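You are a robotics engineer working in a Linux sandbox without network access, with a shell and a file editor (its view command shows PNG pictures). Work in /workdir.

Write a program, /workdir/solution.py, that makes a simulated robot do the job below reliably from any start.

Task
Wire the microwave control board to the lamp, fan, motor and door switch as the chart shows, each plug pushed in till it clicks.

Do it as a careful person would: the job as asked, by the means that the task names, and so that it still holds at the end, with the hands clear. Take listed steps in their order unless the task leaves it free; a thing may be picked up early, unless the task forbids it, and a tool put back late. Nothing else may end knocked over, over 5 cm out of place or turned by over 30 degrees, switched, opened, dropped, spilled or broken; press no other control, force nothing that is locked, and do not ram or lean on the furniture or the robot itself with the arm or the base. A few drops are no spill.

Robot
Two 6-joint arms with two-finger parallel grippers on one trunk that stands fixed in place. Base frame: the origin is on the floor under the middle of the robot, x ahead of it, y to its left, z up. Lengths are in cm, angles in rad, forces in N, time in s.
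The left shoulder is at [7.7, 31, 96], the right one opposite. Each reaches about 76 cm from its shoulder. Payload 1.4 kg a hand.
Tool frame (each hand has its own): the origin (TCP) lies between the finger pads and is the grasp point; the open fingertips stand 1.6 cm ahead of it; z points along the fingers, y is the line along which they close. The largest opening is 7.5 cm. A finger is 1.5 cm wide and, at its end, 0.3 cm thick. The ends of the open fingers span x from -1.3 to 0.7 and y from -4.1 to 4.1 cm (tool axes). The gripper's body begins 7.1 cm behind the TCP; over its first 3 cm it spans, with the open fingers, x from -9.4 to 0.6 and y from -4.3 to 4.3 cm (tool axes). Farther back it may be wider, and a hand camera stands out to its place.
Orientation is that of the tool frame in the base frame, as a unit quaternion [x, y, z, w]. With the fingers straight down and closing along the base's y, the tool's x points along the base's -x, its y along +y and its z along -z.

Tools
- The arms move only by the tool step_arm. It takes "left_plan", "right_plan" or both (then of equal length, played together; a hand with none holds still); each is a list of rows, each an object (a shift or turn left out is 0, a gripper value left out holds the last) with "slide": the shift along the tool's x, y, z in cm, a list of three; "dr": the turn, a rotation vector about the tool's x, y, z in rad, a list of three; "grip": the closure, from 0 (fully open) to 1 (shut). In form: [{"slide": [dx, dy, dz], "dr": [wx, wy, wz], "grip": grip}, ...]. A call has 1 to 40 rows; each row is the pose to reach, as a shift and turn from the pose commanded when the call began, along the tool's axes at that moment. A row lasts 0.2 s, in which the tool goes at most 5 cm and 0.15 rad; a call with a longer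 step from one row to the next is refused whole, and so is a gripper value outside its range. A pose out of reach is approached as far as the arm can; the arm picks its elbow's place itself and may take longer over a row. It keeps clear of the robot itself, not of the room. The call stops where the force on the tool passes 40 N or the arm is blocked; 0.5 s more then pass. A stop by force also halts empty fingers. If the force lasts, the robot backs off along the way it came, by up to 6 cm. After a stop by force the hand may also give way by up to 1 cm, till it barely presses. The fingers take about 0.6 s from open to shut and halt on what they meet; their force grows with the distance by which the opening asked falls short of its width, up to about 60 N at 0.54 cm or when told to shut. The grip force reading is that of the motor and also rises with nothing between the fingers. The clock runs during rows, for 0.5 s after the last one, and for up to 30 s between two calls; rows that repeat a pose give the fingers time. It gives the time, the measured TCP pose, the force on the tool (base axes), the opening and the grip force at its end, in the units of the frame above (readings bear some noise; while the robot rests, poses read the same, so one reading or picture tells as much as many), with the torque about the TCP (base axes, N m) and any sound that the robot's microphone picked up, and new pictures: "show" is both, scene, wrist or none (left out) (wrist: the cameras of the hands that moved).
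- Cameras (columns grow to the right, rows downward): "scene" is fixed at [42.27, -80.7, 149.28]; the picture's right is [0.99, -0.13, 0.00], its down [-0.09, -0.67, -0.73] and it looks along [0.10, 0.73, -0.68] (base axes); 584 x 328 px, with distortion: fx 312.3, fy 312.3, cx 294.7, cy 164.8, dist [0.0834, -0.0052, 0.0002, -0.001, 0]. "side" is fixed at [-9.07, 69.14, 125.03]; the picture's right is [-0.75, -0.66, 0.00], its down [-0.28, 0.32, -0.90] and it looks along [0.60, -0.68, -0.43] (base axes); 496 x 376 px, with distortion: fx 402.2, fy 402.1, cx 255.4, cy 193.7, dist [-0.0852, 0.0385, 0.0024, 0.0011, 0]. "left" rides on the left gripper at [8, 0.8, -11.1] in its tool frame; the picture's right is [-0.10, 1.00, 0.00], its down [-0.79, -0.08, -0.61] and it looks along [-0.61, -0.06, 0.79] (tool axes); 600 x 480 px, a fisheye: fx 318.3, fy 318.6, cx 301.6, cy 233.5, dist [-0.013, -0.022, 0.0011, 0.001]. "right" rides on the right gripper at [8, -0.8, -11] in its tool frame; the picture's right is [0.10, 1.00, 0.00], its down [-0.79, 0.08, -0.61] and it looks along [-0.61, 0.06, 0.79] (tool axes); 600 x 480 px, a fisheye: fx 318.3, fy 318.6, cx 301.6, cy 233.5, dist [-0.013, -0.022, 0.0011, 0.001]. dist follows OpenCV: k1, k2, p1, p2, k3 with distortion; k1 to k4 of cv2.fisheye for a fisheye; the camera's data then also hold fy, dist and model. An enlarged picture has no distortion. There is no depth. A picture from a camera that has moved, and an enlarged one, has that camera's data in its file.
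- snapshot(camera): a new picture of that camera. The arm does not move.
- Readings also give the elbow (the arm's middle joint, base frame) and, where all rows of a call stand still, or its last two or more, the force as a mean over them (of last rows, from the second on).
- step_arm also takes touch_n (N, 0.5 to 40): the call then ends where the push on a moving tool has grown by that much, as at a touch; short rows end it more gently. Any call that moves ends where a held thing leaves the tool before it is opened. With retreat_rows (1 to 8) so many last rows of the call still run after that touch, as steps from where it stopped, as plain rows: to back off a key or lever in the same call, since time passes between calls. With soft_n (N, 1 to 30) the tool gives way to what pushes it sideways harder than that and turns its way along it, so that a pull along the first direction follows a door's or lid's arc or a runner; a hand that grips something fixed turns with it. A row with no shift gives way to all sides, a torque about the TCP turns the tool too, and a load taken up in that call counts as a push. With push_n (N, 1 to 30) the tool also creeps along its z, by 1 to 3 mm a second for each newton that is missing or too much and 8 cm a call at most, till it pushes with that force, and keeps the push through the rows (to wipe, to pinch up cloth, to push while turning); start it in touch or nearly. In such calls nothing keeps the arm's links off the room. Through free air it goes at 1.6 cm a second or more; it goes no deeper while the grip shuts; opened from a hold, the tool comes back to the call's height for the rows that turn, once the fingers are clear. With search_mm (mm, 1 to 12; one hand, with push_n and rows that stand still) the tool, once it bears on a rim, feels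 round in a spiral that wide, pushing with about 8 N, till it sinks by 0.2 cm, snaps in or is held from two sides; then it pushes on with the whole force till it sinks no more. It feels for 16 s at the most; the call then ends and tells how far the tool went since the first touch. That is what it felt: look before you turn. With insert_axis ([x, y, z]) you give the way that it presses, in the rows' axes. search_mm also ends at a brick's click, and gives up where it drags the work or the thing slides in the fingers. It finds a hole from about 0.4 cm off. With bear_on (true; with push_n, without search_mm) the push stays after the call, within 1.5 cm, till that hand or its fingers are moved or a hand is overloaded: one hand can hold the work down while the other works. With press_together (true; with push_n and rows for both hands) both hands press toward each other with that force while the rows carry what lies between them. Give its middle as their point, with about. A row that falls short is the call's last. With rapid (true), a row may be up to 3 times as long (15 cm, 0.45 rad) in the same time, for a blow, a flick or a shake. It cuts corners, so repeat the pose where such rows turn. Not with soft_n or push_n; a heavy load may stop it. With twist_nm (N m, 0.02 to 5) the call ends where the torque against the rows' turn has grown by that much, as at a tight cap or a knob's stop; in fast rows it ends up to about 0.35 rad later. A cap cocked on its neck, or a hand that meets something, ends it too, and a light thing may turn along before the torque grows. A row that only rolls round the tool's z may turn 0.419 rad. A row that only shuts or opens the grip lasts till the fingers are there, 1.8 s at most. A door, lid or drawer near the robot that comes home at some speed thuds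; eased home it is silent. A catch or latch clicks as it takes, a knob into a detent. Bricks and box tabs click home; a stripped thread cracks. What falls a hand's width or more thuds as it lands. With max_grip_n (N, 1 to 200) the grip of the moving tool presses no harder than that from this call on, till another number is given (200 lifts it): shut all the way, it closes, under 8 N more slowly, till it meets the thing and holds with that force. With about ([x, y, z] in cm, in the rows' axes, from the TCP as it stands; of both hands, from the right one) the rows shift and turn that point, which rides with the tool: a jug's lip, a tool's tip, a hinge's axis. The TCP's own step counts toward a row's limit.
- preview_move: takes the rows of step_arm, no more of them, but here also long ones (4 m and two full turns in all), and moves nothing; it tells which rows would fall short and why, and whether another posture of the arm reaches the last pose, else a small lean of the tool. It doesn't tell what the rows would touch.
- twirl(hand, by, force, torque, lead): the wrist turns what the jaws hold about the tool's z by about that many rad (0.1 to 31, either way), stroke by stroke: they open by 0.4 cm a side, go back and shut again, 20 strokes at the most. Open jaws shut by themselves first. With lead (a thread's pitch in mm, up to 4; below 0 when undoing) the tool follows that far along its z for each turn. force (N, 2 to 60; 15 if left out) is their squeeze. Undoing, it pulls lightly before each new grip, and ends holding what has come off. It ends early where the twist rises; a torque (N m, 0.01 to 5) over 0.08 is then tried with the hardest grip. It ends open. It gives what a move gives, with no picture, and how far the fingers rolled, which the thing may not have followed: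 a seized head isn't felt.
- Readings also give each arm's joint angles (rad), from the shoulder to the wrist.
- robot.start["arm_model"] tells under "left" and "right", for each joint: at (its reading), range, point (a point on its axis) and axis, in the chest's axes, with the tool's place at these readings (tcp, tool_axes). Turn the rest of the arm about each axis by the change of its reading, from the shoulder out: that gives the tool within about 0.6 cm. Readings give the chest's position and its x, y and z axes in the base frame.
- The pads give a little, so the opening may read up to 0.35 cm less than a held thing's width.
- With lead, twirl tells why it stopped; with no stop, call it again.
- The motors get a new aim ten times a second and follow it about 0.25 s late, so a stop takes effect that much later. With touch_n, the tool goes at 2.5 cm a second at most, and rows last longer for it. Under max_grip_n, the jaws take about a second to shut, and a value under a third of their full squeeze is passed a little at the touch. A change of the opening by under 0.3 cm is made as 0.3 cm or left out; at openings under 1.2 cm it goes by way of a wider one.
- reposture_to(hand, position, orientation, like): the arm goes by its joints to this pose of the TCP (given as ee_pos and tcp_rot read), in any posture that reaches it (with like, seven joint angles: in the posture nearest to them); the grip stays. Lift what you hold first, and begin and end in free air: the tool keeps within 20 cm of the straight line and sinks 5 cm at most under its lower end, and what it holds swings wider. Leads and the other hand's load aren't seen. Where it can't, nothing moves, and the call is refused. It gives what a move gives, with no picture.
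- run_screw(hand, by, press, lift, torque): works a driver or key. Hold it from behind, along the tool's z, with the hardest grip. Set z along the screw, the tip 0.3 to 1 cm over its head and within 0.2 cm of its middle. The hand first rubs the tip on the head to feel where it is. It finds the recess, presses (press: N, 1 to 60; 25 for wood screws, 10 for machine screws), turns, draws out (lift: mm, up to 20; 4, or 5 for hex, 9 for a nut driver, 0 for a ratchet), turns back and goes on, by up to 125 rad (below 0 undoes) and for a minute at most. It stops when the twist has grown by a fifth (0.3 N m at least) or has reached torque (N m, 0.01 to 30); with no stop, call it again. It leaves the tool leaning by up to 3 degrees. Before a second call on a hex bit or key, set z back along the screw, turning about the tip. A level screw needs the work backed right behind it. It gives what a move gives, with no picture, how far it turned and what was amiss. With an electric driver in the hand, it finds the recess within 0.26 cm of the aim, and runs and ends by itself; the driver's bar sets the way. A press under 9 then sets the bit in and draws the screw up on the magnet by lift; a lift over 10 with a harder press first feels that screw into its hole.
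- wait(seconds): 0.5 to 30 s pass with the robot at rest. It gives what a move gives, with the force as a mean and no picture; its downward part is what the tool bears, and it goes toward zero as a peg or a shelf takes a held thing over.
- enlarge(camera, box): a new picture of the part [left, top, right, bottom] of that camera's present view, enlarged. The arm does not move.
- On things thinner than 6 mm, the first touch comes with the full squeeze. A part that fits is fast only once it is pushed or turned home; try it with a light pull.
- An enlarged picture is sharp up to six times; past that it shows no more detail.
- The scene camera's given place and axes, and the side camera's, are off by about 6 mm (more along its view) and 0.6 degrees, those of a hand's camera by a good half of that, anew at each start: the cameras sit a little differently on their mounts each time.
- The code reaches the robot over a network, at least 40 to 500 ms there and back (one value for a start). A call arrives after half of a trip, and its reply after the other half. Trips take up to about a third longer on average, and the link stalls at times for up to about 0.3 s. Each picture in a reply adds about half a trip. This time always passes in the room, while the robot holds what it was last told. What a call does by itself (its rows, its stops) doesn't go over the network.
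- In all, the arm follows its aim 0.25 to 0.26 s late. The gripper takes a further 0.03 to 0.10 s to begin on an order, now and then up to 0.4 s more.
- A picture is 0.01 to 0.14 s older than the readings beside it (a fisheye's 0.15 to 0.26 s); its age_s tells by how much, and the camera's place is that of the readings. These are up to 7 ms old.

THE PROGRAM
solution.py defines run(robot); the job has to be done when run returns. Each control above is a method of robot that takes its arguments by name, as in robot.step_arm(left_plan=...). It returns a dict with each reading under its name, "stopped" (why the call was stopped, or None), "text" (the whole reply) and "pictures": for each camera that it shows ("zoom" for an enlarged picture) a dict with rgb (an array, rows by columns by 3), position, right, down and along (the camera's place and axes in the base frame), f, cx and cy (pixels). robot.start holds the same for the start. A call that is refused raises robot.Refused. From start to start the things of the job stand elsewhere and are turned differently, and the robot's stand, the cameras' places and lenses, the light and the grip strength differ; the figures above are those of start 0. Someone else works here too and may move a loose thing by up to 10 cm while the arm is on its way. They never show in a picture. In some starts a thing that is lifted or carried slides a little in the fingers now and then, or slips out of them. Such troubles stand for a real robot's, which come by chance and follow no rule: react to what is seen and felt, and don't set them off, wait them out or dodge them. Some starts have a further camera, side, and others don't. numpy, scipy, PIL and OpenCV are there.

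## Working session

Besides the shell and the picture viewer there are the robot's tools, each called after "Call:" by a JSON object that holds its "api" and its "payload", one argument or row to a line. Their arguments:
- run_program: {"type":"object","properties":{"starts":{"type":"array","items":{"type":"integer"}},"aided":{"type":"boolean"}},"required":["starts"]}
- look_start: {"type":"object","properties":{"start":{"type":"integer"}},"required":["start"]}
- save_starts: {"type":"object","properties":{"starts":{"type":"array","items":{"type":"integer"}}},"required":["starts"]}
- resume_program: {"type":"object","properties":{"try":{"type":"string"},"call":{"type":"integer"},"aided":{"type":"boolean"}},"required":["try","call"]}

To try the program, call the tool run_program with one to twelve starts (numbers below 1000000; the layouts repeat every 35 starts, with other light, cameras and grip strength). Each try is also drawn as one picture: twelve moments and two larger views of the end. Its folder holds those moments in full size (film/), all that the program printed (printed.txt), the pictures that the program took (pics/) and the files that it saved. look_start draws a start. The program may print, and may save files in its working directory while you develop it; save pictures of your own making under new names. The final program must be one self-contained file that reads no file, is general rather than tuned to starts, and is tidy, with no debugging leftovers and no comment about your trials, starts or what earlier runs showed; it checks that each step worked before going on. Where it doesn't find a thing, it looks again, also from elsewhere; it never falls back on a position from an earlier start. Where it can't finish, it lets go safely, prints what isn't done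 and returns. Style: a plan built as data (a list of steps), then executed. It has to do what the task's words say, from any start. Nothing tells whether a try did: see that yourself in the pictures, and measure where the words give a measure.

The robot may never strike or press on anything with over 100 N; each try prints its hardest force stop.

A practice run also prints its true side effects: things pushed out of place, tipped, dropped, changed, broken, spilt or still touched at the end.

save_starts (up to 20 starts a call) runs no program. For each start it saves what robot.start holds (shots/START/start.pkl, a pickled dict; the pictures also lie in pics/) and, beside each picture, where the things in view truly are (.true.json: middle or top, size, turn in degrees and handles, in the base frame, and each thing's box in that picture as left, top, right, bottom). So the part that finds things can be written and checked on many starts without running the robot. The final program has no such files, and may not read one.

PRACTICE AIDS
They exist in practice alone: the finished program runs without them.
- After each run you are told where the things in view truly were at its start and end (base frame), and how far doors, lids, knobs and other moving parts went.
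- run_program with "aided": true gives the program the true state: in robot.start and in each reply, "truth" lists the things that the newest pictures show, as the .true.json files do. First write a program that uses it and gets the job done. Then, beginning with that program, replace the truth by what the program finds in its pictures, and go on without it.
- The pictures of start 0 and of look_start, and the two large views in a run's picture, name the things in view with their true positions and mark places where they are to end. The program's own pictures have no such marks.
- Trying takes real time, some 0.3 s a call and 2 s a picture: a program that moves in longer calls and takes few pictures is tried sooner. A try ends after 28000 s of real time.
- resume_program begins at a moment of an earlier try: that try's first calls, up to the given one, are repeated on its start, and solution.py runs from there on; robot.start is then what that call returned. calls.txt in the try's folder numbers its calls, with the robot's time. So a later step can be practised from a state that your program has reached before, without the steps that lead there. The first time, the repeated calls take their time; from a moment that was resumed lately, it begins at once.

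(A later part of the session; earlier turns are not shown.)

Call:
{"api": "run_program", "payload": {
  "starts": [0],
  "aided": true
}}

```text
start 0: the program ran to its end; ended at 18 s after 11 calls; force stops 0; side effects: none; picture: runs/003_start0/film.png
truly, at the start (base frame, cm): yellow harness lead middle [43.0, 30.6, 74.2]; yellow harness plug middle [53.7, 29.7, 74.6], turned -108.0 degrees; yellow harness plug middle [52.2, 25.2, 74.6], turned -108.0 degrees; blue harness lead middle [48.6, 43.8, 74.2]; blue harness plug middle [59.3, 43.0, 74.6], turned -108.0 degrees; blue harness plug middle [57.8, 38.4, 74.6], turned -108.0 degrees; red harness lead middle [58.8, -46.8, 74.2]; red harness plug middle [67.5, -40.5, 74.6], turned -67.0 degrees; red harness plug middle [69.4, -44.9, 74.6], turned -67.0 degrees; green harness lead middle [46.0, -31.3, 74.2]; green harness plug middle [56.8, -30.5, 74.6], turned -99.0 degrees; green harness plug middle [56.0, -35.3, 74.6], turned -99.0 degrees
truly, at the end (base frame, cm): yellow harness lead middle [43.0, 30.6, 74.2]; yellow harness plug middle [53.7, 29.7, 74.6], turned -108.0 degrees; yellow harness plug middle [52.2, 25.2, 74.6], turned -108.0 degrees; blue harness lead middle [48.6, 43.8, 74.2]; blue harness plug middle [59.3, 43.0, 74.6], turned -108.0 degrees; blue harness plug middle [57.8, 38.4, 74.6], turned -108.0 degrees; red harness lead middle [58.8, -46.8, 74.2]; red harness plug middle [67.5, -40.5, 74.6], turned -67.0 degrees; red harness plug middle [69.4, -44.9, 74.6], turned -67.0 degrees; green harness lead middle [46.0, -31.3, 74.2]; green harness plug middle [56.8, -30.5, 74.6], turned -99.0 degrees; green harness plug middle [56.0, -35.3, 74.6], turned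 -99.0 degrees; test rig middle [51.8, -3.4, 77.6], turned -98.0 degrees; wiring chart middle [79.1, -2.5, 87.3], turned -75.0 degrees
ness lead', 'centre': [48.6, 43.8, 74.2], 'corners': [[55.8, 39.0, 74.6], [57.3, 43.6, 74.6], [42.8, 47.5, 74.2], [41.7, 44.1, 74.2]], 'top_z': 74.6}, {'name': 'blue harness plug', 'centre': [59.3, 43.0, 74.6], 'size': [1.5, 1.3, 3.2], 'yaw': -108.0, 'tilt': 90, 'foot_top_z': [74.0, 75.3]}, {'name': 'blue harness plug', 'centre': [57.8, 38.4, 74.6], 'size': [1.5, 1.3, 3.2], 'yaw': -108.0, 'tilt': 90, 'foot_top_z': [74.0, 75.3]}, {'name': 'red harness lead', 'centre': [58.8, -46.8, 74.2], 'corners': [[53.5, -51.1, 74.2], [67.5, -45.7, 74.6], [65.6, -41.3, 74.6], [52.1, -47.7, 74.2]], 'top_z': 74.6}, {'name': 'red harness plug', 'centre': [67.5, -40.5, 74.6], 'size': [1.5, 1.3, 3.2], 'yaw': -67.0, 'tilt': 90, 'foot_top_z': [74.0, 75.3]}, {'name': 'red harness plug', 'centre': [69.4, -44.9, 74.6], 'size': [1.5, 1.3, 3.2], 'yaw': -67.0, 'tilt': 90, 'foot_top_z': [74.0, 75.3]}, {'name': 'green harness lead', 'centre': [46.0, -31.3, 74.2], 'corners': [[53.9, -35.0, 74.6], [54.7, -30.2, 74.6], [39.8, -28.5, 74.2], [39.3, -32.1, 74.2]], 'top_z': 74.6}, {'name': 'green harness plug', 'centre': [56.8, -30.5, 74.6], 'size': [1.5, 1.3, 3.2], 'yaw': -99.0, 'tilt': 90, 'foot_top_z': [74.0, 75.3]}, {'name': 'green harness plug', 'centre': [56.0, -35.3, 74.6], 'size': [1.5, 1.3, 3.2], 'yaw': -99.0, 'tilt': 90, 'foot_top_z': [74.0, 75.3]}, {'name': 'test rig', 'centre': [51.8, -3.4, 77.6], 'size': [47.0, 11.5, 7.2], 'yaw': -98.0, 'tilt': 0, 'foot_top_z': [74.0, 81.2]}, {'name': 'wiring chart', 'centre': [79.1, -2.5, 87.3], 'size': [42.0, 19.3, 26.5], 'yaw': -75.0, 'tilt': 0, 'foot_top_z': [74.0, 100.5]}]
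left cmd [45. 10. 82.] err [ 0.23 -0.11  0.89] rot [-0.8  -0.57 -0.34] None [-0.4, -0.8, 1.3] 5.8
2.76 times; it has an f, cx and cy of its own
{'position': array([37.15, 10.91, 93.89]), 'right': array([ 0.1025,  0.9946, -0.011 ]), 'down': array([ 0.78  , -0.0736,  0.6214]), 'along': array([ 0.6173, -0.0723, -0.7834]), 'f': 877.8, 'cx': 304.9, 'cy': 403.1, 'age_s': 0.183, 'rgb': (600, 600, 3)}
left cmd [42. 10. 82.] err [-0.3   0.22 -0.82] rot [ 0.53  1.86 -0.56] None [3.0, -1.8, -0.6] 8.4
left cmd [42. 10. 90.] err [-0.18  0.24 -0.93] rot [ 0.14  1.13 -0.44] None [0.4, -0.2, -1.9] 10.6
left cmd [54. 30. 88.] err [-0.1   0.16  0.53] rot [ 0.48 -0.87  0.65] None [-5.6, -1.0, -1.5] 13.5
left cmd [54. 30. 80.] err [0.25 0.1  0.93] rot [ 0.5  -0.64  0.54] None [1.1, 0.1, 1.7] 15.3
left cmd [54. 30. 90.] err [-0.33  0.14 -1.26] rot [0.5  1.56 0.54] None [-1.6, -0.3, -1.8] 17.7
```

```bash
cd /workdir; ls runs/003_start0 runs/003_start0/pics runs/003_start0/film; cat runs/003_start0/calls.txt | cut -c1-200; cut -c1-250 runs/003_start0/printed.txt | head -30; cat runs/003_start0/pics/003*.json
```

```text
runs/003_start0:
calls.txt
film
film.png
log.pkl
pics
printed.txt
solution.py

runs/003_start0/film:
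00_0s.png
01_0s.png
02_4s.png
03_4s.png
04_4s.png
05_11s.png
06_11s.png
07_16s.png
08_16s.png
09_16s.png
10_18s.png
11_18s.png

runs/003_start0/pics:
000_left.json
000_left.png
000_right.json
000_right.png
000_scene.json
000_scene.png
000_side.json
000_side.png
001_left.json
001_left.png
001_scene.json
001_scene.png
002_left.json
002_left.png
003_zoom.json
003_zoom.png
004_left.json
004_left.png
005_zoom.json
005_zoom.png
006_left.json
006_left.png
008_left.json
008_left.png
009_left.json
009_left.png
010_zoom.json
010_zoom.png
012_left.json
012_left.png
013_zoom.json
013_zoom.png
1 3.9 s step_arm
2 5.8 s step_arm
3 6.2 s enlarge
4 8.4 s step_arm
5 8.8 s enlarge
6 10.6 s step_arm
7 13.5 s step_arm
8 15.3 s step_arm
9 15.6 s enlarge
10 17.7 s step_arm
11 18.0 s enlarge
left cmd [45. 10. 90.] err [-0.06  0.1   0.42] rot [-0.69 -0.46 -0.46] None [-6.4, 3.3, -1.1] 3.9
time_s: 3.9
left_ee_pos: [44.94, 10.1, 90.42]
left_tcp_rot: [0.004, 1.0, -0.006, 0.004]
left_contact_force: [-6.4, 3.3, -1.1]
left_mean force: [-5.03, 2.56, -0.91]
left_torque: [-0.03, -0.07, -0.02]
left_width: 7.5
left_grasp_force: 0.1
left_joint angles: [0.428, 0.874, 0.0, 0.876, 1.381, 1.564, 0.422]
left_elbow: [26.19, 20.81, 112.91]
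right_ee_pos: [25.43, -47.52, 96.07]
right_tcp_rot: [0.005, 1.0, -0.003, -0.002]
right_contact_force: [-0.3, 0.4, -0.3]
right_mean force: [0.04, 0.1, -0.25]
right_torque: [0.01, -0.01, 0.01]
right_width: 7.5
right_grasp_force: 0.1
right_joint angles: [-0.632, 0.093, 0.0, 1.805, 1.243, 1.578, -0.62]
right_elbow: [9.6, -32.59, 122.29]
left joints allow a turn about the tool's z of: [2.618, -1.571]
chest position: [0.01, -0.02, 96.01]
chest axes: [[1.0, 0.0, 0.0], [0.0, 1.0, 0.0], [0.0, 0.0, 1.0]]
[{'name': 'yellow harness lead', 'centre': [43.0, 30.6, 74.2], 'corners': [[50.2, 25.8, 74.6], [51.7, 30.4, 74.6], [37.2, 34.3, 74.2], [36.1, 30.9, 74.2]], 'top_z': 74.6}, {'name': 'yellow harness plug', 'centre': [53.7, 29.7, 74.6], 'size': [1.5, 1.
left cmd [45. 10. 82.] err [ 0.23 -0.11  0.89] rot [-0.8  -0.57 -0.34] None [-0.4, -0.8, 1.3] 5.8
2.76 times; it has an f, cx and cy of its own
{'position': array([37.15, 10.91, 93.89]), 'right': array([ 0.1025,  0.9946, -0.011 ]), 'down': array([ 0.78  , -0.0736,  0.6214]), 'along': array([ 0.6173, -0.0723, -0.7834]), 'f': 877.8, 'cx': 304.9, 'cy': 403.1, 'age_s': 0.183, 'rgb': (600, 600, 3
left cmd [42. 10. 82.] err [-0.3   0.22 -0.82] rot [ 0.53  1.86 -0.56] None [3.0, -1.8, -0.6] 8.4
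left cmd [42. 10. 90.] err [-0.18  0.24 -0.93] rot [ 0.14  1.13 -0.44] None [0.4, -0.2, -1.9] 10.6
left cmd [54. 30. 88.] err [-0.1   0.16  0.53] rot [ 0.48 -0.87  0.65] None [-5.6, -1.0, -1.5] 13.5
{"position": [37.15, 10.91, 93.89], "right": [0.1025, 0.9946, -0.011], "down": [0.78, -0.0736, 0.6214], "along": [0.6173, -0.0723, -0.7834], "f": 877.8, "cx": 304.9, "cy": 403.1, "age_s": 0.183}
```

```bash
cd /workdir; cat > mont.py <<'EOF'
import sys, cv2, numpy as np
def mont(files,out,cols=3,w=600,h=None,label=True):
    ims=[]
    for f in files:
        im=cv2.imread(f) if isinstance(f,str) else f
        s=w/im.shape[1]; im=cv2.resize(im,(w,int(im.shape[0]*s)),interpolation=cv2.INTER_AREA if s<1 else cv2.INTER_CUBIC)
        if isinstance(f,str) and label: cv2.putText(im,f.split('/')[-1],(5,15),0,0.5,(0,255,255),1)
        ims.append(im)
    H=max(i.shape[0] for i in ims)
    ims=[np.pad(i,((0,H-i.shape[0]),(0,0),(0,0))) for i in ims]
    while len(ims)%cols: ims.append(np.zeros_like(ims[0]))
    cv2.imwrite(out,np.vstack([np.hstack(ims[i:i+cols]) for i in range(0,len(ims),cols)]))
if __name__=='__main__':
    mont(sys.argv[3:],'m.png',int(sys.argv[1]),int(sys.argv[2]))
EOF
cd runs/003_start0/pics; python3 ../../../mont.py 3 600 001_left.png 002_left.png 003_zoom.png 004_left.png 005_zoom.png 006_left.png 009_left.png 010_zoom.png 012_left.png; mv m.png /workdir/
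```

```text
(no output)
```

View /workdir/m.png

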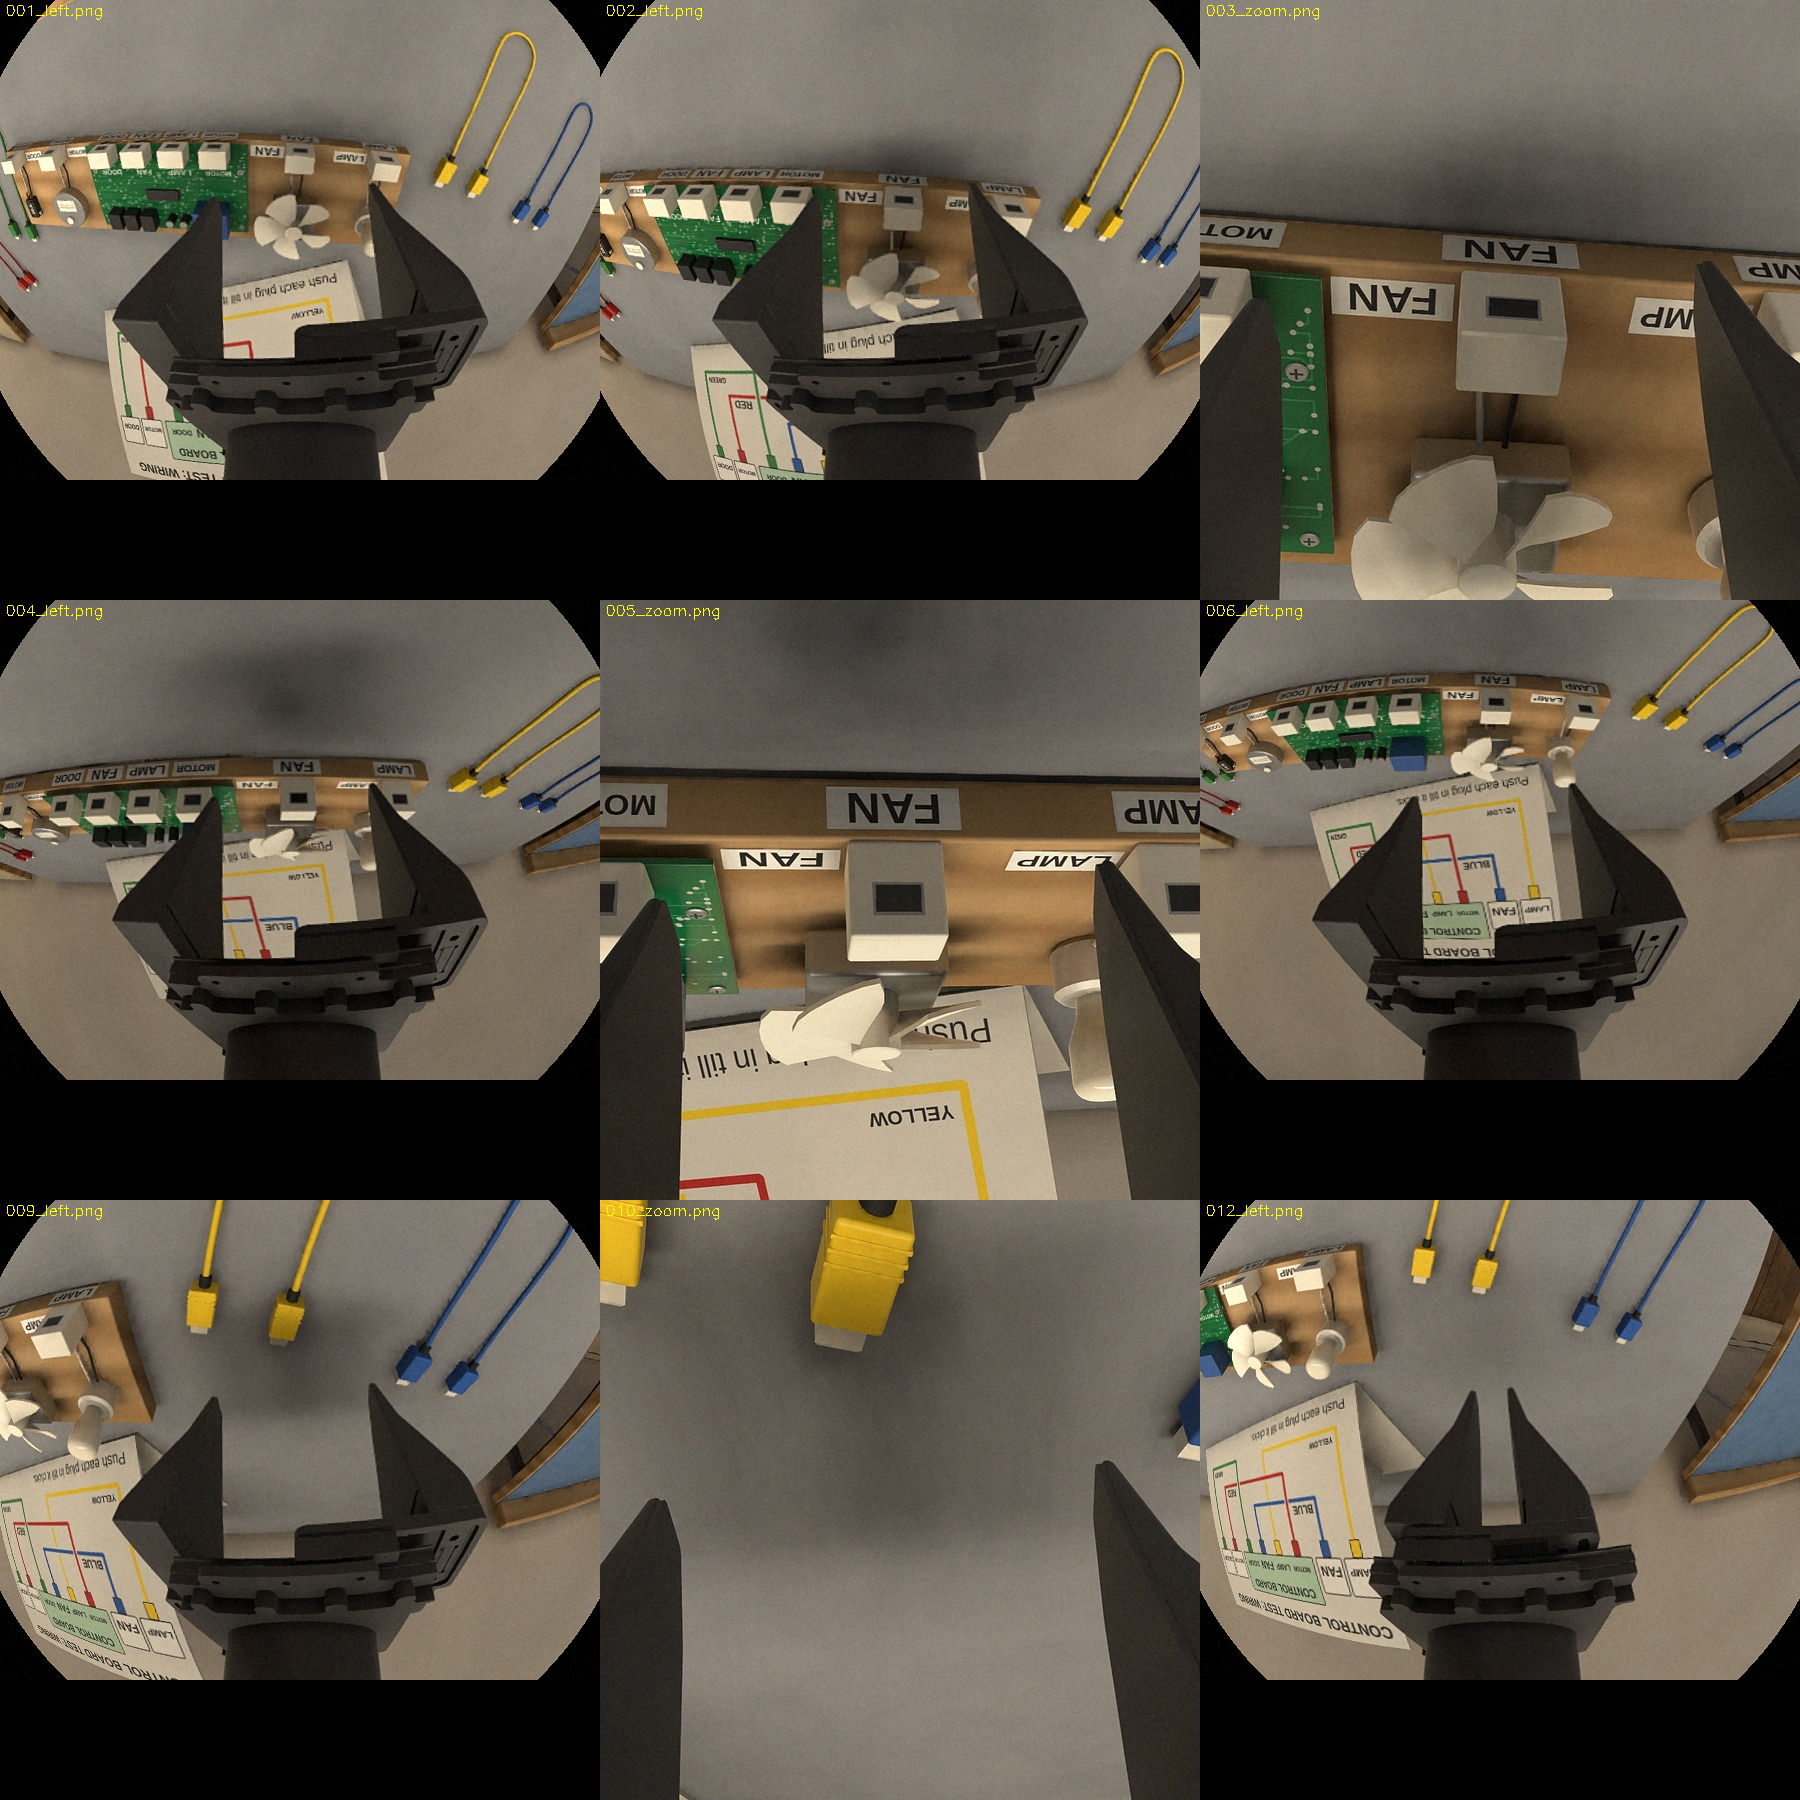

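```bash
cd /workdir
cat > kin.py <<'EOF'
import numpy as np
from scipy.spatial.transform import Rotation as Ro
def rot(v): return Ro.from_rotvec(v).as_matrix()
def rvec(R): return Ro.from_matrix(R).as_rotvec()
def frame(yaw, pitch=0.0):
    R0=np.array([[-1,0,0],[0,1,0],[0,0,-1.]])
    return rot([0,0,yaw])@rot([0,-pitch,0])@R0
class Kin:
    def __init__(s,start,h):
        m=start['arm_model'][h]; k=[0,1,3,4,5,6]
        s.q0=np.array(m['at'])[k]; s.lim=np.array(m['range'])[k]
        s.pt=np.array(m['point'])[k]+np.array([0,0,96.]); s.ax=np.array(m['axis'])[k]
        s.ax/=np.linalg.norm(s.ax,axis=1)[:,None]
        s.p0=np.array(m['tcp'])+[0,0,96.]; s.R0=Ro.from_matrix(np.array(m['tool_axes']).T).as_matrix()
    def fk(s,q):
        R=np.eye(3); t=np.zeros(3); A=[];P=[]
        for i in range(6):
            A.append(R@s.ax[i]); P.append(R@s.pt[i]+t)
            Ri=rot(s.ax[i]*(q[i]-s.q0[i])); t=t+R@(s.pt[i]-Ri@s.pt[i]); R=R@Ri
        p=R@s.p0+t; A=np.array(A);P=np.array(P)
        return p,R@s.R0,np.vstack([np.cross(A,p-P).T,A.T])
    def ik(s,p,R,q=None):
        q=s.q0.copy() if q is None else np.array(q,float)
        W=np.array([1,1,1,20,20,20.])
        for it in range(60):
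            pp,RR,J=s.fk(q); e=np.r_[p-pp,rvec(R@RR.T)]*W
            if np.abs(e).max()<1e-3: break
            J=J*W[:,None]; d=np.linalg.solve(J.T@J+0.3*np.eye(6),J.T@e)
            q=np.clip(q+d*min(1,0.3/np.abs(d).max()),s.lim[:,0],s.lim[:,1])
        return q,np.linalg.norm(e)
EOF
python3 -c "
from kin import *
import pickle
s=pickle.load(open('shots/0/start.pkl','rb')); K=Kin(s,'left')
log=pickle.load(open('runs/003_start0/log.pkl','rb'))
for o in log:
    if 'left_ee_pos' not in o: continue
    q=np.array(o['left_joint angles'])[[0,1,3,4,5,6]]; p,R,J=K.fk(q)
    print(q,np.round(p-o['left_ee_pos'],2),np.round(np.degrees(rvec(R@Ro.from_quat(o['left_tcp_rot']).as_matrix().T)),2))
for pitch in (0,15,25,35):
  print('pitch',pitch)
  for y in range(55,-21,-10):
    xs=[x for x in range(26,80,1) if (lambda r:r[1]<0.05 and r[0][2]>0.45)(K.ik(np.array([x,y,76.]),frame(0,np.radians(pitch))))]
    print(y,xs[:1],xs[-1:],end='; ')
  print()
"

```

```text
[0.428 0.874 0.876 1.381 1.564 0.422] [-0.01  0.04  0.  ] [0.08 0.06 0.11]
[0.429 0.918 1.096 1.114 1.564 0.424] [-0.03  0.07 -0.01] [0.12 0.02 0.06]
[0.579 0.442 2.046 0.168 1.871 0.492] [-0.05 -0.02 -0.07] [0.05 0.17 0.04]
[0.578 0.281 1.918 0.44  1.873 0.49 ] [-0.05 -0.02 -0.06] [ 0.06  0.03 -0.07]
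[0.    0.728 1.199 0.899 1.581 0.009] [-0.01 -0.02  0.05] [-0.08 -0.03  0.02]
[0.002 0.826 1.342 0.661 1.581 0.007] [-0.01 -0.05 -0.07] [-0.06 -0.08 -0.09]
[0.    0.764 1.124 0.979 1.581 0.007] [0.02 0.01 0.06] [-0.05 -0.11  0.01]
pitch 0
55 [26] [48]; 45 [26] [52]; 35 [26] [54]; 25 [26] [54]; 15 [26] [52]; 5 [26] [48]; -5 [26] [41]; -15 [26] [29]; 
pitch 15
55 [26] [54]; 45 [26] [58]; 35 [26] [60]; 25 [26] [60]; 15 [26] [58]; 5 [26] [54]; -5 [26] [48]; -15 [26] [36]; 
pitch 25
55 [26] [59]; 45 [26] [63]; 35 [26] [65]; 25 [26] [65]; 15 [26] [63]; 5 [26] [59]; -5 [26] [52]; -15 [26] [40]; 
pitch 35
55 [26] [63]; 45 [26] [67]; 35 [26] [69]; 25 [26] [69]; 15 [26] [67]; 5 [26] [63]; -5 [26] [56]; -15 [26] [45]; 
```

```bash
cd /workdir; cat > armx.py <<'EOF'
class Arm:
    def __init__(s,robot,h):
        s.r=robot; s.h=h
        s.p=np.array(robot.start[h+'_ee_pos']); s.R=Ro.from_quat(robot.start[h+'_tcp_rot']).as_matrix()
        s.K=Kin(robot.start,h) if 'arm_model' in robot.start else None
    def go(s,p,R,grip=None,speed=3.0,show=None,hold=2,**kw):
        d=s.R.T@(np.array(p)-s.p); w=Ro.from_matrix(s.R.T@R).as_rotvec()
        n=int(max(1,np.ceil(np.linalg.norm(d)/speed),np.ceil(np.linalg.norm(w)/0.12)))
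        rows=[dict(slide=list(map(float,d*min(1,(i+1)/n))),dr=list(map(float,w*min(1,(i+1)/n)))) for i in range(n+hold)]
        if grip is not None:
            for r in rows: r['grip']=grip
        if show: kw['show']=show
        o=s.r.step_arm(**{s.h+'_plan':rows},**kw)
        s.p=np.array(p,float); s.R=R
        Rm=Ro.from_quat(o[s.h+'_tcp_rot']).as_matrix()
        q=np.array(o[s.h+'_joint angles'])[[0,1,3,4,5,6]]
        qc,_=s.K.ik(s.p,R,q)
        o['qc']=qc; o['cmd']=(s.p,s.R)
        print(s.h[0],'cmd',np.round(s.p,2),'err',np.round(np.array(o[s.h+'_ee_pos'])-s.p,2),'dq',np.round(1000*(q-qc)).astype(int),o['stopped'],o[s.h+'_contact_force'],o['time_s'])
        return o
EOF
cat > exp.py <<'EOF'
import pickle
def run(robot):
    L=Arm(robot,'left'); Rr=Arm(robot,'right')
    log=[]
    def zoom(h,box):
        o=robot.enlarge(camera=h,box=box); log.append(o)
    for p,yaw,pit in (([42,8,84],-0.14,0.45),([42,2,82],-0.14,0.3),([44,16,84],-0.14,0.2),([46,8,92],-0.14,-0.2),([46,14,84],-0.9,0.3)):
        o=L.go(p,frame(yaw,pit),show='wrist'); log.append(o)
        zoom('left',[150,60,450,300])
    L.go([44,30,90],frame(0,0.2))
    o=L.go([50,28,80],frame(-0.3,-0.2),show='wrist'); log.append(o)
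    zoom('left',[200,120,400,320])
    o=L.go([52,26,79],frame(-1.7,0.3),show='wrist'); log.append(o)
    zoom('left',[200,100,400,300])
    L.go([40,30,92],frame(0,0.2))
    for p,yaw,pit in (([40,-6,84],-0.14,0.45),([40,-12,82],-0.14,0.3),([40,-22,84],-0.14,0.2),([43,-16,92],-0.14,-0.2),([42,-20,84],0.7,0.3)):
        o=Rr.go(p,frame(yaw,pit),show='wrist'); log.append(o)
        zoom('right',[150,60,450,300])
    R=frame(-0.14,0.4); p=np.array([41,-12,83.])
    o=Rr.go(p,R,show='wrist'); log.append(o)
    for ax in range(3):
        for st in [0.3]*6+[-0.3]*10+[0.3]*4:
            p=p+np.eye(3)[ax]*st
            o=Rr.go(p,R,hold=0); log.append(o)
    pickle.dump(log,open('log.pkl','wb'))
EOF
cat kin.py armx.py exp.py > solution.py
```

```text
(no output)
```

Call:
{"api": "run_program", "payload": {
  "starts": [0]
}}

```text
start 0: the program ran to its end; ended at 102 s after 87 calls; force stops 0; side effects: none; picture: runs/004_start0/film.png
truly, at the start (base frame, cm): yellow harness lead middle [43.0, 30.6, 74.2]; yellow harness plug middle [53.7, 29.7, 74.6], turned -108.0 degrees; yellow harness plug middle [52.2, 25.2, 74.6], turned -108.0 degrees; blue harness lead middle [48.6, 43.8, 74.2]; blue harness plug middle [59.3, 43.0, 74.6], turned -108.0 degrees; blue harness plug middle [57.8, 38.4, 74.6], turned -108.0 degrees; red harness lead middle [58.8, -46.8, 74.2]; red harness plug middle [67.5, -40.5, 74.6], turned -67.0 degrees; red harness plug middle [69.4, -44.9, 74.6], turned -67.0 degrees; green harness lead middle [46.0, -31.3, 74.2]; green harness plug middle [56.8, -30.5, 74.6], turned -99.0 degrees; green harness plug middle [56.0, -35.3, 74.6], turned -99.0 degrees
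truly, at the end (base frame, cm): yellow harness lead middle [43.0, 30.6, 74.2]; yellow harness plug middle [53.6, 29.6, 74.6], turned -111.0 degrees; yellow harness plug middle [52.2, 25.2, 74.6], turned -106.0 degrees; blue harness lead middle [48.6, 43.8, 74.2]; blue harness plug middle [59.3, 43.0, 74.6], turned -108.0 degrees; blue harness plug middle [57.8, 38.4, 74.6], turned -108.0 degrees; red harness lead middle [58.8, -46.8, 74.2]; red harness plug middle [67.5, -40.5, 74.6], turned -67.0 degrees; red harness plug middle [69.4, -44.9, 74.6], turned -67.0 degrees; green harness lead middle [46.0, -31.3, 74.2]; green harness plug middle [56.8, -30.5, 74.6], turned -99.0 degrees; green harness plug middle [56.0, -35.3, 74.6], turned -99.0 degrees; test rig middle [51.8, -3.4, 77.6], turned -98.0 degrees; wiring chart middle [79.1, -2.5, 87.3], turned -75.0 degrees
13] dq [ -1  10  38 -44  16   0] None [0.2, 1.7, -1.5] 80.1
r cmd [ 41.  -12.6  83. ] err [-0.37 -0.62 -1.12] dq [ -2   5  46 -48  14  -7] None [1.2, 0.6, -0.3] 81.0
r cmd [ 41.  -12.3  83. ] err [-0.38 -0.89 -1.11] dq [-10   0  51 -53  12 -14] None [0.4, -1.3, -1.3] 82.0
r cmd [ 41. -12.  83.] err [-0.32 -0.75 -0.95] dq [ -9  -5  52 -57  10 -14] None [-0.9, -1.3, -0.1] 82.9
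r cmd [ 41.  -12.   83.3] err [-0.36 -0.77 -1.24] dq [ -9   1  57 -64  10 -14] None [-1.0, -1.6, -2.3] 83.8
r cmd [ 41.  -12.   83.6] err [-0.35 -0.76 -1.41] dq [ -7   6  56 -65  10 -14] None [1.0, -0.8, -2.0] 84.8
r cmd [ 41.  -12.   83.9] err [-0.4  -0.8  -1.63] dq [ -7  12  58 -67  10 -14] None [-0.5, -0.1, -2.1] 85.7
r cmd [ 41.  -12.   84.2] err [-0.52 -0.84 -1.84] dq [ -7  14  61 -67  10 -14] None [0.2, -0.4, -2.5] 86.6
r cmd [ 41.  -12.   84.5] err [-0.49 -0.82 -1.7 ] dq [ -7  13  60 -64  10 -14] None [0.1, -1.3, -2.2] 87.6
r cmd [ 41.  -12.   84.8] err [-0.47 -0.79 -1.77] dq [ -7  14  59 -66  10 -13] None [-0.2, -0.7, -2.1] 88.5
r cmd [ 41.  -12.   84.5] err [-0.5  -0.81 -1.44] dq [ -7   7  53 -52  10 -13] None [0.6, -0.6, -2.3] 89.4
r cmd [ 41.  -12.   84.2] err [-0.5  -0.8  -1.14] dq [ -7   1  47 -41  10 -13] None [-0.3, 0.0, -0.2] 90.4
r cmd [ 41.  -12.   83.9] err [-0.36 -0.7  -0.83] dq [ -7  -2  42 -38  10 -13] None [1.4, 0.7, 0.7] 91.3
r cmd [ 41.  -12.   83.6] err [-0.19 -0.6  -0.51] dq [ -7  -8  37 -35  10 -13] None [0.3, 0.6, 1.1] 92.2
r cmd [ 41.  -12.   83.3] err [ 0.04 -0.48 -0.15] dq [ -7 -13  31 -36  10 -13] None [0.8, -0.7, 1.8] 93.2
r cmd [ 41. -12.  83.] err [ 0.27 -0.33  0.15] dq [ -7 -19  26 -36  10 -13] None [0.8, 0.2, 0.7] 94.1
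r cmd [ 41.  -12.   82.7] err [ 0.31 -0.33  0.38] dq [ -7 -25  26 -35  10 -13] None [-0.1, 1.0, 1.4] 95.0
r cmd [ 41.  -12.   82.4] err [ 0.37 -0.28  0.42] dq [ -5 -26  27 -38  10 -13] None [0.5, -0.9, 2.2] 95.9
r cmd [ 41.  -12.   82.1] err [ 0.34 -0.28  0.43] dq [ -5 -25  28 -37  10 -13] None [0.2, -0.1, 1.7] 96.9
r cmd [ 41.  -12.   81.8] err [ 0.35 -0.28  0.44] dq [ -5 -25  26 -37  10 -13] None [1.1, 0.9, 2.6] 97.8
r cmd [ 41.  -12.   82.1] err [ 0.39 -0.26  0.14] dq [ -5 -19  33 -49  10 -13] None [0.2, -0.2, 1.5] 98.7
r cmd [ 41.  -12.   82.4] err [ 0.39 -0.26 -0.15] dq [ -5 -13  38 -60  10 -13] None [0.6, 0.0, 0.5] 99.7
r cmd [ 41.  -12.   82.7] err [ 0.26 -0.32 -0.49] dq [ -5  -7  42 -65  10 -13] None [0.1, 0.1, 0.3] 100.6
r cmd [ 41. -12.  83.] err [ 0.06 -0.44 -0.82] dq [ -5  -1  47 -67  10 -13] None [0.6, -0.3, -0.3] 101.5
```

```bash
cd /workdir; head -60 runs/004_start0/printed.txt | cut -c1-130; cd runs/004_start0/pics; ls *zoom.png | tr '\n' ' '; python3 ../../../mont.py 3 640 $(ls *zoom.png); mv m.png /workdir/
```

```text
l cmd [42.  8. 84.] err [-0.56  0.37  0.02] dq [ -4 -12  12  13 -13  -9] None [-2.8, 2.4, 0.6] 4.1
l cmd [42.  2. 82.] err [0.18 0.28 0.43] dq [ -2 -20  16 -11  15 -10] None [-2.7, 3.6, 0.4] 6.2
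l cmd [44. 16. 84.] err [ 0.15  0.07 -0.76] dq [ -1  21  -2 -13   9   5] None [2.7, -0.8, -1.2] 8.8
l cmd [46.  8. 92.] err [ 0.7   2.46 -2.05] dq [ -30 -277  600  -66   58  -38] None [-6.9, 3.2, -0.5] 10.6
l cmd [46. 14. 84.] err [-0.08  2.4  -3.56] dq [ -39  -41  242 -293   26  -44] None [3.4, -1.7, -1.4] 13.8
l cmd [44. 30. 90.] err [-0.75  2.33 -4.43] dq [ -77  -56  274 -317  -53  -84] None [1.1, 0.0, -2.3] 17.0
l cmd [50. 28. 80.] err [ 0.79  2.42 -2.01] dq [ -57 -214  466 -381  -15  -42] None [-6.8, 0.2, 0.1] 19.1
l cmd [52. 26. 79.] err [ 0.19  2.15 -3.01] dq [ -48  -20  174 -226   -4  -43] None [2.7, -0.7, -0.3] 23.3
l cmd [40. 30. 92.] err [-0.11  2.26 -4.  ] dq [ -82  -72  269 -331  -56  -91] None [2.5, 0.1, -0.8] 27.9
r cmd [40. -6. 84.] err [-0.52 -0.36  0.2 ] dq [ -4 -18  15  11 -11  -9] None [-2.1, -2.6, 1.1] 32.2
r cmd [ 40. -12.  82.] err [0.25 0.13 0.62] dq [  3 -13  -6   5  10  14] None [1.2, 0.5, 2.0] 34.4
r cmd [ 40. -22.  84.] err [ 0.34 -0.01 -0.53] dq [  1  19  -2 -19   8  13] None [3.0, 0.2, -0.2] 36.8
r cmd [ 43. -16.  92.] err [ 0.72 -0.51 -0.24] dq [ -7 -78 127 -61  22 -12] None [-6.1, -1.6, -0.9] 38.8
r cmd [ 42. -20.  84.] err [-0.34 -0.24 -1.01] dq [  4  16  23 -28  18  12] None [2.3, 1.7, -0.4] 42.1
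r cmd [ 41. -12.  83.] err [-0.14 -0.45 -0.16] dq [ -9 -28  57 -62  -4 -20] None [-3.6, -3.4, 0.0] 45.3
r cmd [ 41.3 -12.   83. ] err [-0.14 -0.33 -0.18] dq [ -5 -29  58 -63   0 -13] None [-2.7, -2.1, -0.4] 46.4
r cmd [ 41.6 -12.   83. ] err [-0.11 -0.18 -0.15] dq [ -2 -27  57 -66   1  -9] None [-4.3, -2.6, 1.1] 47.3
r cmd [ 41.9 -12.   83. ] err [-0.12 -0.13 -0.12] dq [  0 -26  56 -64   2  -5] None [-3.6, -1.6, 0.3] 48.2
r cmd [ 42.2 -12.   83. ] err [-0.22 -0.05 -0.09] dq [  2 -30  57 -64   3  -1] None [-3.3, -1.7, 0.4] 49.2
r cmd [ 42.5 -12.   83. ] err [-0.17  0.06 -0.14] dq [  5 -26  56 -64   5   2] None [-3.0, -1.2, 0.0] 50.1
r cmd [ 42.8 -12.   83. ] err [-0.22  0.05 -0.09] dq [  6 -30  59 -65   6   6] None [-3.1, -1.4, 0.7] 51.0
r cmd [ 42.5 -12.   83. ] err [ 0.07  0.05 -0.09] dq [  2 -21  45 -61   5   2] None [-1.7, -0.7, 0.4] 52.0
r cmd [ 42.2 -12.   83. ] err [ 0.33  0.1  -0.08] dq [  0 -14  32 -57   3  -1] None [0.6, 0.9, 0.5] 52.9
r cmd [ 41.9 -12.   83. ] err [ 0.31 -0.01 -0.32] dq [ -2  -5  30 -54   2  -5] None [0.8, 0.4, -0.1] 53.8
r cmd [ 41.6 -12.   83. ] err [ 0.11 -0.21 -0.69] dq [ -4   3  31 -50   1  -9] None [2.7, 0.8, -0.2] 54.8
r cmd [ 41.3 -12.   83. ] err [ 0.09 -0.33 -0.9 ] dq [ -8  12  28 -48   0 -13] None [3.2, 0.2, 0.3] 55.7
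r cmd [ 41. -12.  83.] err [-0.14 -0.5  -1.26] dq [ -9  18  31 -45  -2 -16] None [4.3, 0.9, -0.8] 56.6
r cmd [ 40.7 -12.   83. ] err [-0.01 -0.4  -1.13] dq [ -9  19  24 -42  -1 -15] None [4.2, 0.0, -0.7] 57.6
r cmd [ 40.4 -12.   83. ] err [-0.1  -0.44 -1.14] dq [ -8  19  25 -39   0 -15] None [4.2, 1.4, -1.0] 58.5
r cmd [ 40.1 -12.   83. ] err [-0.13 -0.52 -1.14] dq [ -8  17  25 -36  -1 -16] None [3.8, 1.8, -0.7] 59.4
r cmd [ 39.8 -12.   83. ] err [-0.15 -0.46 -1.12] dq [ -7  18  24 -35  -2 -16] None [2.4, 1.8, -0.6] 60.3
r cmd [ 40.1 -12.   83. ] err [-0.43 -0.47 -1.12] dq [ -3  11  36 -38   2 -11] None [1.3, 0.6, -1.4] 61.3
r cmd [ 40.4 -12.   83. ] err [-0.67 -0.52 -1.11] dq [ -1   3  48 -42   3  -8] None [0.1, -0.4, -1.2] 62.2
r cmd [ 40.7 -12.   83. ] err [-0.86 -0.53 -1.09] dq [  1  -6  57 -45   4  -4] None [-1.1, -1.0, -1.2] 63.1
r cmd [ 41. -12.  83.] err [-0.73 -0.35 -0.78] dq [  4 -14  57 -48   5   0] None [-2.8, -1.3, -0.6] 64.1
r cmd [ 41.  -11.7  83. ] err [-0.4  -0.35 -0.48] dq [ -2 -19  53 -53   3  -7] None [-2.7, -1.2, -0.2] 65.0
r cmd [ 41.  -11.4  83. ] err [-0.37 -0.49 -0.43] dq [ -4 -24  59 -57   1 -13] None [-2.3, -2.6, 0.6] 65.9
r cmd [ 41.  -11.1  83. ] err [-0.07 -0.53 -0.15] dq [ -9 -28  56 -62  -1 -18] None [-2.6, -2.6, 0.7] 66.9
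r cmd [ 41.  -10.8  83. ] err [-0.03 -0.44 -0.15] dq [ -8 -28  55 -63  -1 -17] None [-2.5, -2.9, 0.4] 67.8
r cmd [ 41.  -10.5  83. ] err [-0.11 -0.48 -0.16] dq [ -8 -29  61 -64   0 -17] None [-2.2, -3.9, -0.3] 68.7
r cmd [ 41.  -10.2  83. ] err [ 0.   -0.4  -0.13] dq [ -8 -28  55 -64   0 -16] None [-2.0, -3.0, 0.3] 69.7
r cmd [ 41.  -10.5  83. ] err [-0.01 -0.14 -0.13] dq [ -1 -22  47 -57   2 -10] None [-1.4, -2.0, 0.4] 70.6
r cmd [ 41.  -10.8  83. ] err [ 0.05  0.01 -0.1 ] dq [  1 -17  38 -52   4  -3] None [-0.6, -0.1, -0.3] 71.5
r cmd [ 41.  -11.1  83. ] err [ 0.07  0.26 -0.15] dq [  8 -12  32 -50   6   3] None [0.4, 0.1, 0.7] 72.6
r cmd [ 41.  -11.4  83. ] err [ 0.1   0.2  -0.25] dq [  6  -6  26 -45   8   7] None [1.2, 1.7, -0.5] 73.6
r cmd [ 41.  -11.7  83. ] err [-0.02  0.14 -0.4 ] dq [  7  -1  25 -41  10   8] None [1.5, 1.3, 0.5] 74.5
r cmd [ 41. -12.  83.] err [-0.18  0.05 -0.66] dq [  7   4  26 -36  12   8] None [1.3, 1.7, 1.1] 75.4
r cmd [ 41.  -12.3  83. ] err [-0.24 -0.03 -0.83] dq [  7   9  27 -35  15   7] None [2.4, 3.0, -1.2] 76.4
r cmd [ 41.  -12.6  83. ] err [-0.22 -0.1  -0.96] dq [  6  12  27 -37  17   7] None [2.8, 2.5, -1.1] 77.3
r cmd [ 41.  -12.9  83. ] err [-0.23 -0.17 -1.06] dq [  6  17  24 -37  19   7] None [2.9, 2.3, -1.4] 78.2
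r cmd [ 41.  -13.2  83. ] err [-0.26 -0.21 -1.07] dq [  6  15  27 -36  19   7] None [3.4, 2.6, -0.3] 79.2
r cmd [ 41.  -12.9  83. ] err [-0.32 -0.49 -1.13] dq [ -1  10  38 -44  16   0] None [0.2, 1.7, -1.5] 80.1
r cmd [ 41.  -12.6  83. ] err [-0.37 -0.62 -1.12] dq [ -2   5  46 -48  14  -7] None [1.2, 0.6, -0.3] 81.0
r cmd [ 41.  -12.3  83. ] err [-0.38 -0.89 -1.11] dq [-10   0  51 -53  12 -14] None [0.4, -1.3, -1.3] 82.0
r cmd [ 41. -12.  83.] err [-0.32 -0.75 -0.95] dq [ -9  -5  52 -57  10 -14] None [-0.9, -1.3, -0.1] 82.9
r cmd [ 41.  -12.   83.3] err [-0.36 -0.77 -1.24] dq [ -9   1  57 -64  10 -14] None [-1.0, -1.6, -2.3] 83.8
r cmd [ 41.  -12.   83.6] err [-0.35 -0.76 -1.41] dq [ -7   6  56 -65  10 -14] None [1.0, -0.8, -2.0] 84.8
r cmd [ 41.  -12.   83.9] err [-0.4  -0.8  -1.63] dq [ -7  12  58 -67  10 -14] None [-0.5, -0.1, -2.1] 85.7
r cmd [ 41.  -12.   84.2] err [-0.52 -0.84 -1.84] dq [ -7  14  61 -67  10 -14] None [0.2, -0.4, -2.5] 86.6
r cmd [ 41.  -12.   84.5] err [-0.49 -0.82 -1.7 ] dq [ -7  13  60 -64  10 -14] None [0.1, -1.3, -2.2] 87.6
002_zoom.png 005_zoom.png 007_zoom.png 009_zoom.png 012_zoom.png 016_zoom.png 018_zoom.png 022_zoom.png 025_zoom.png 027_zoom.png 029_zoom.png 032_zoom.png 
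```

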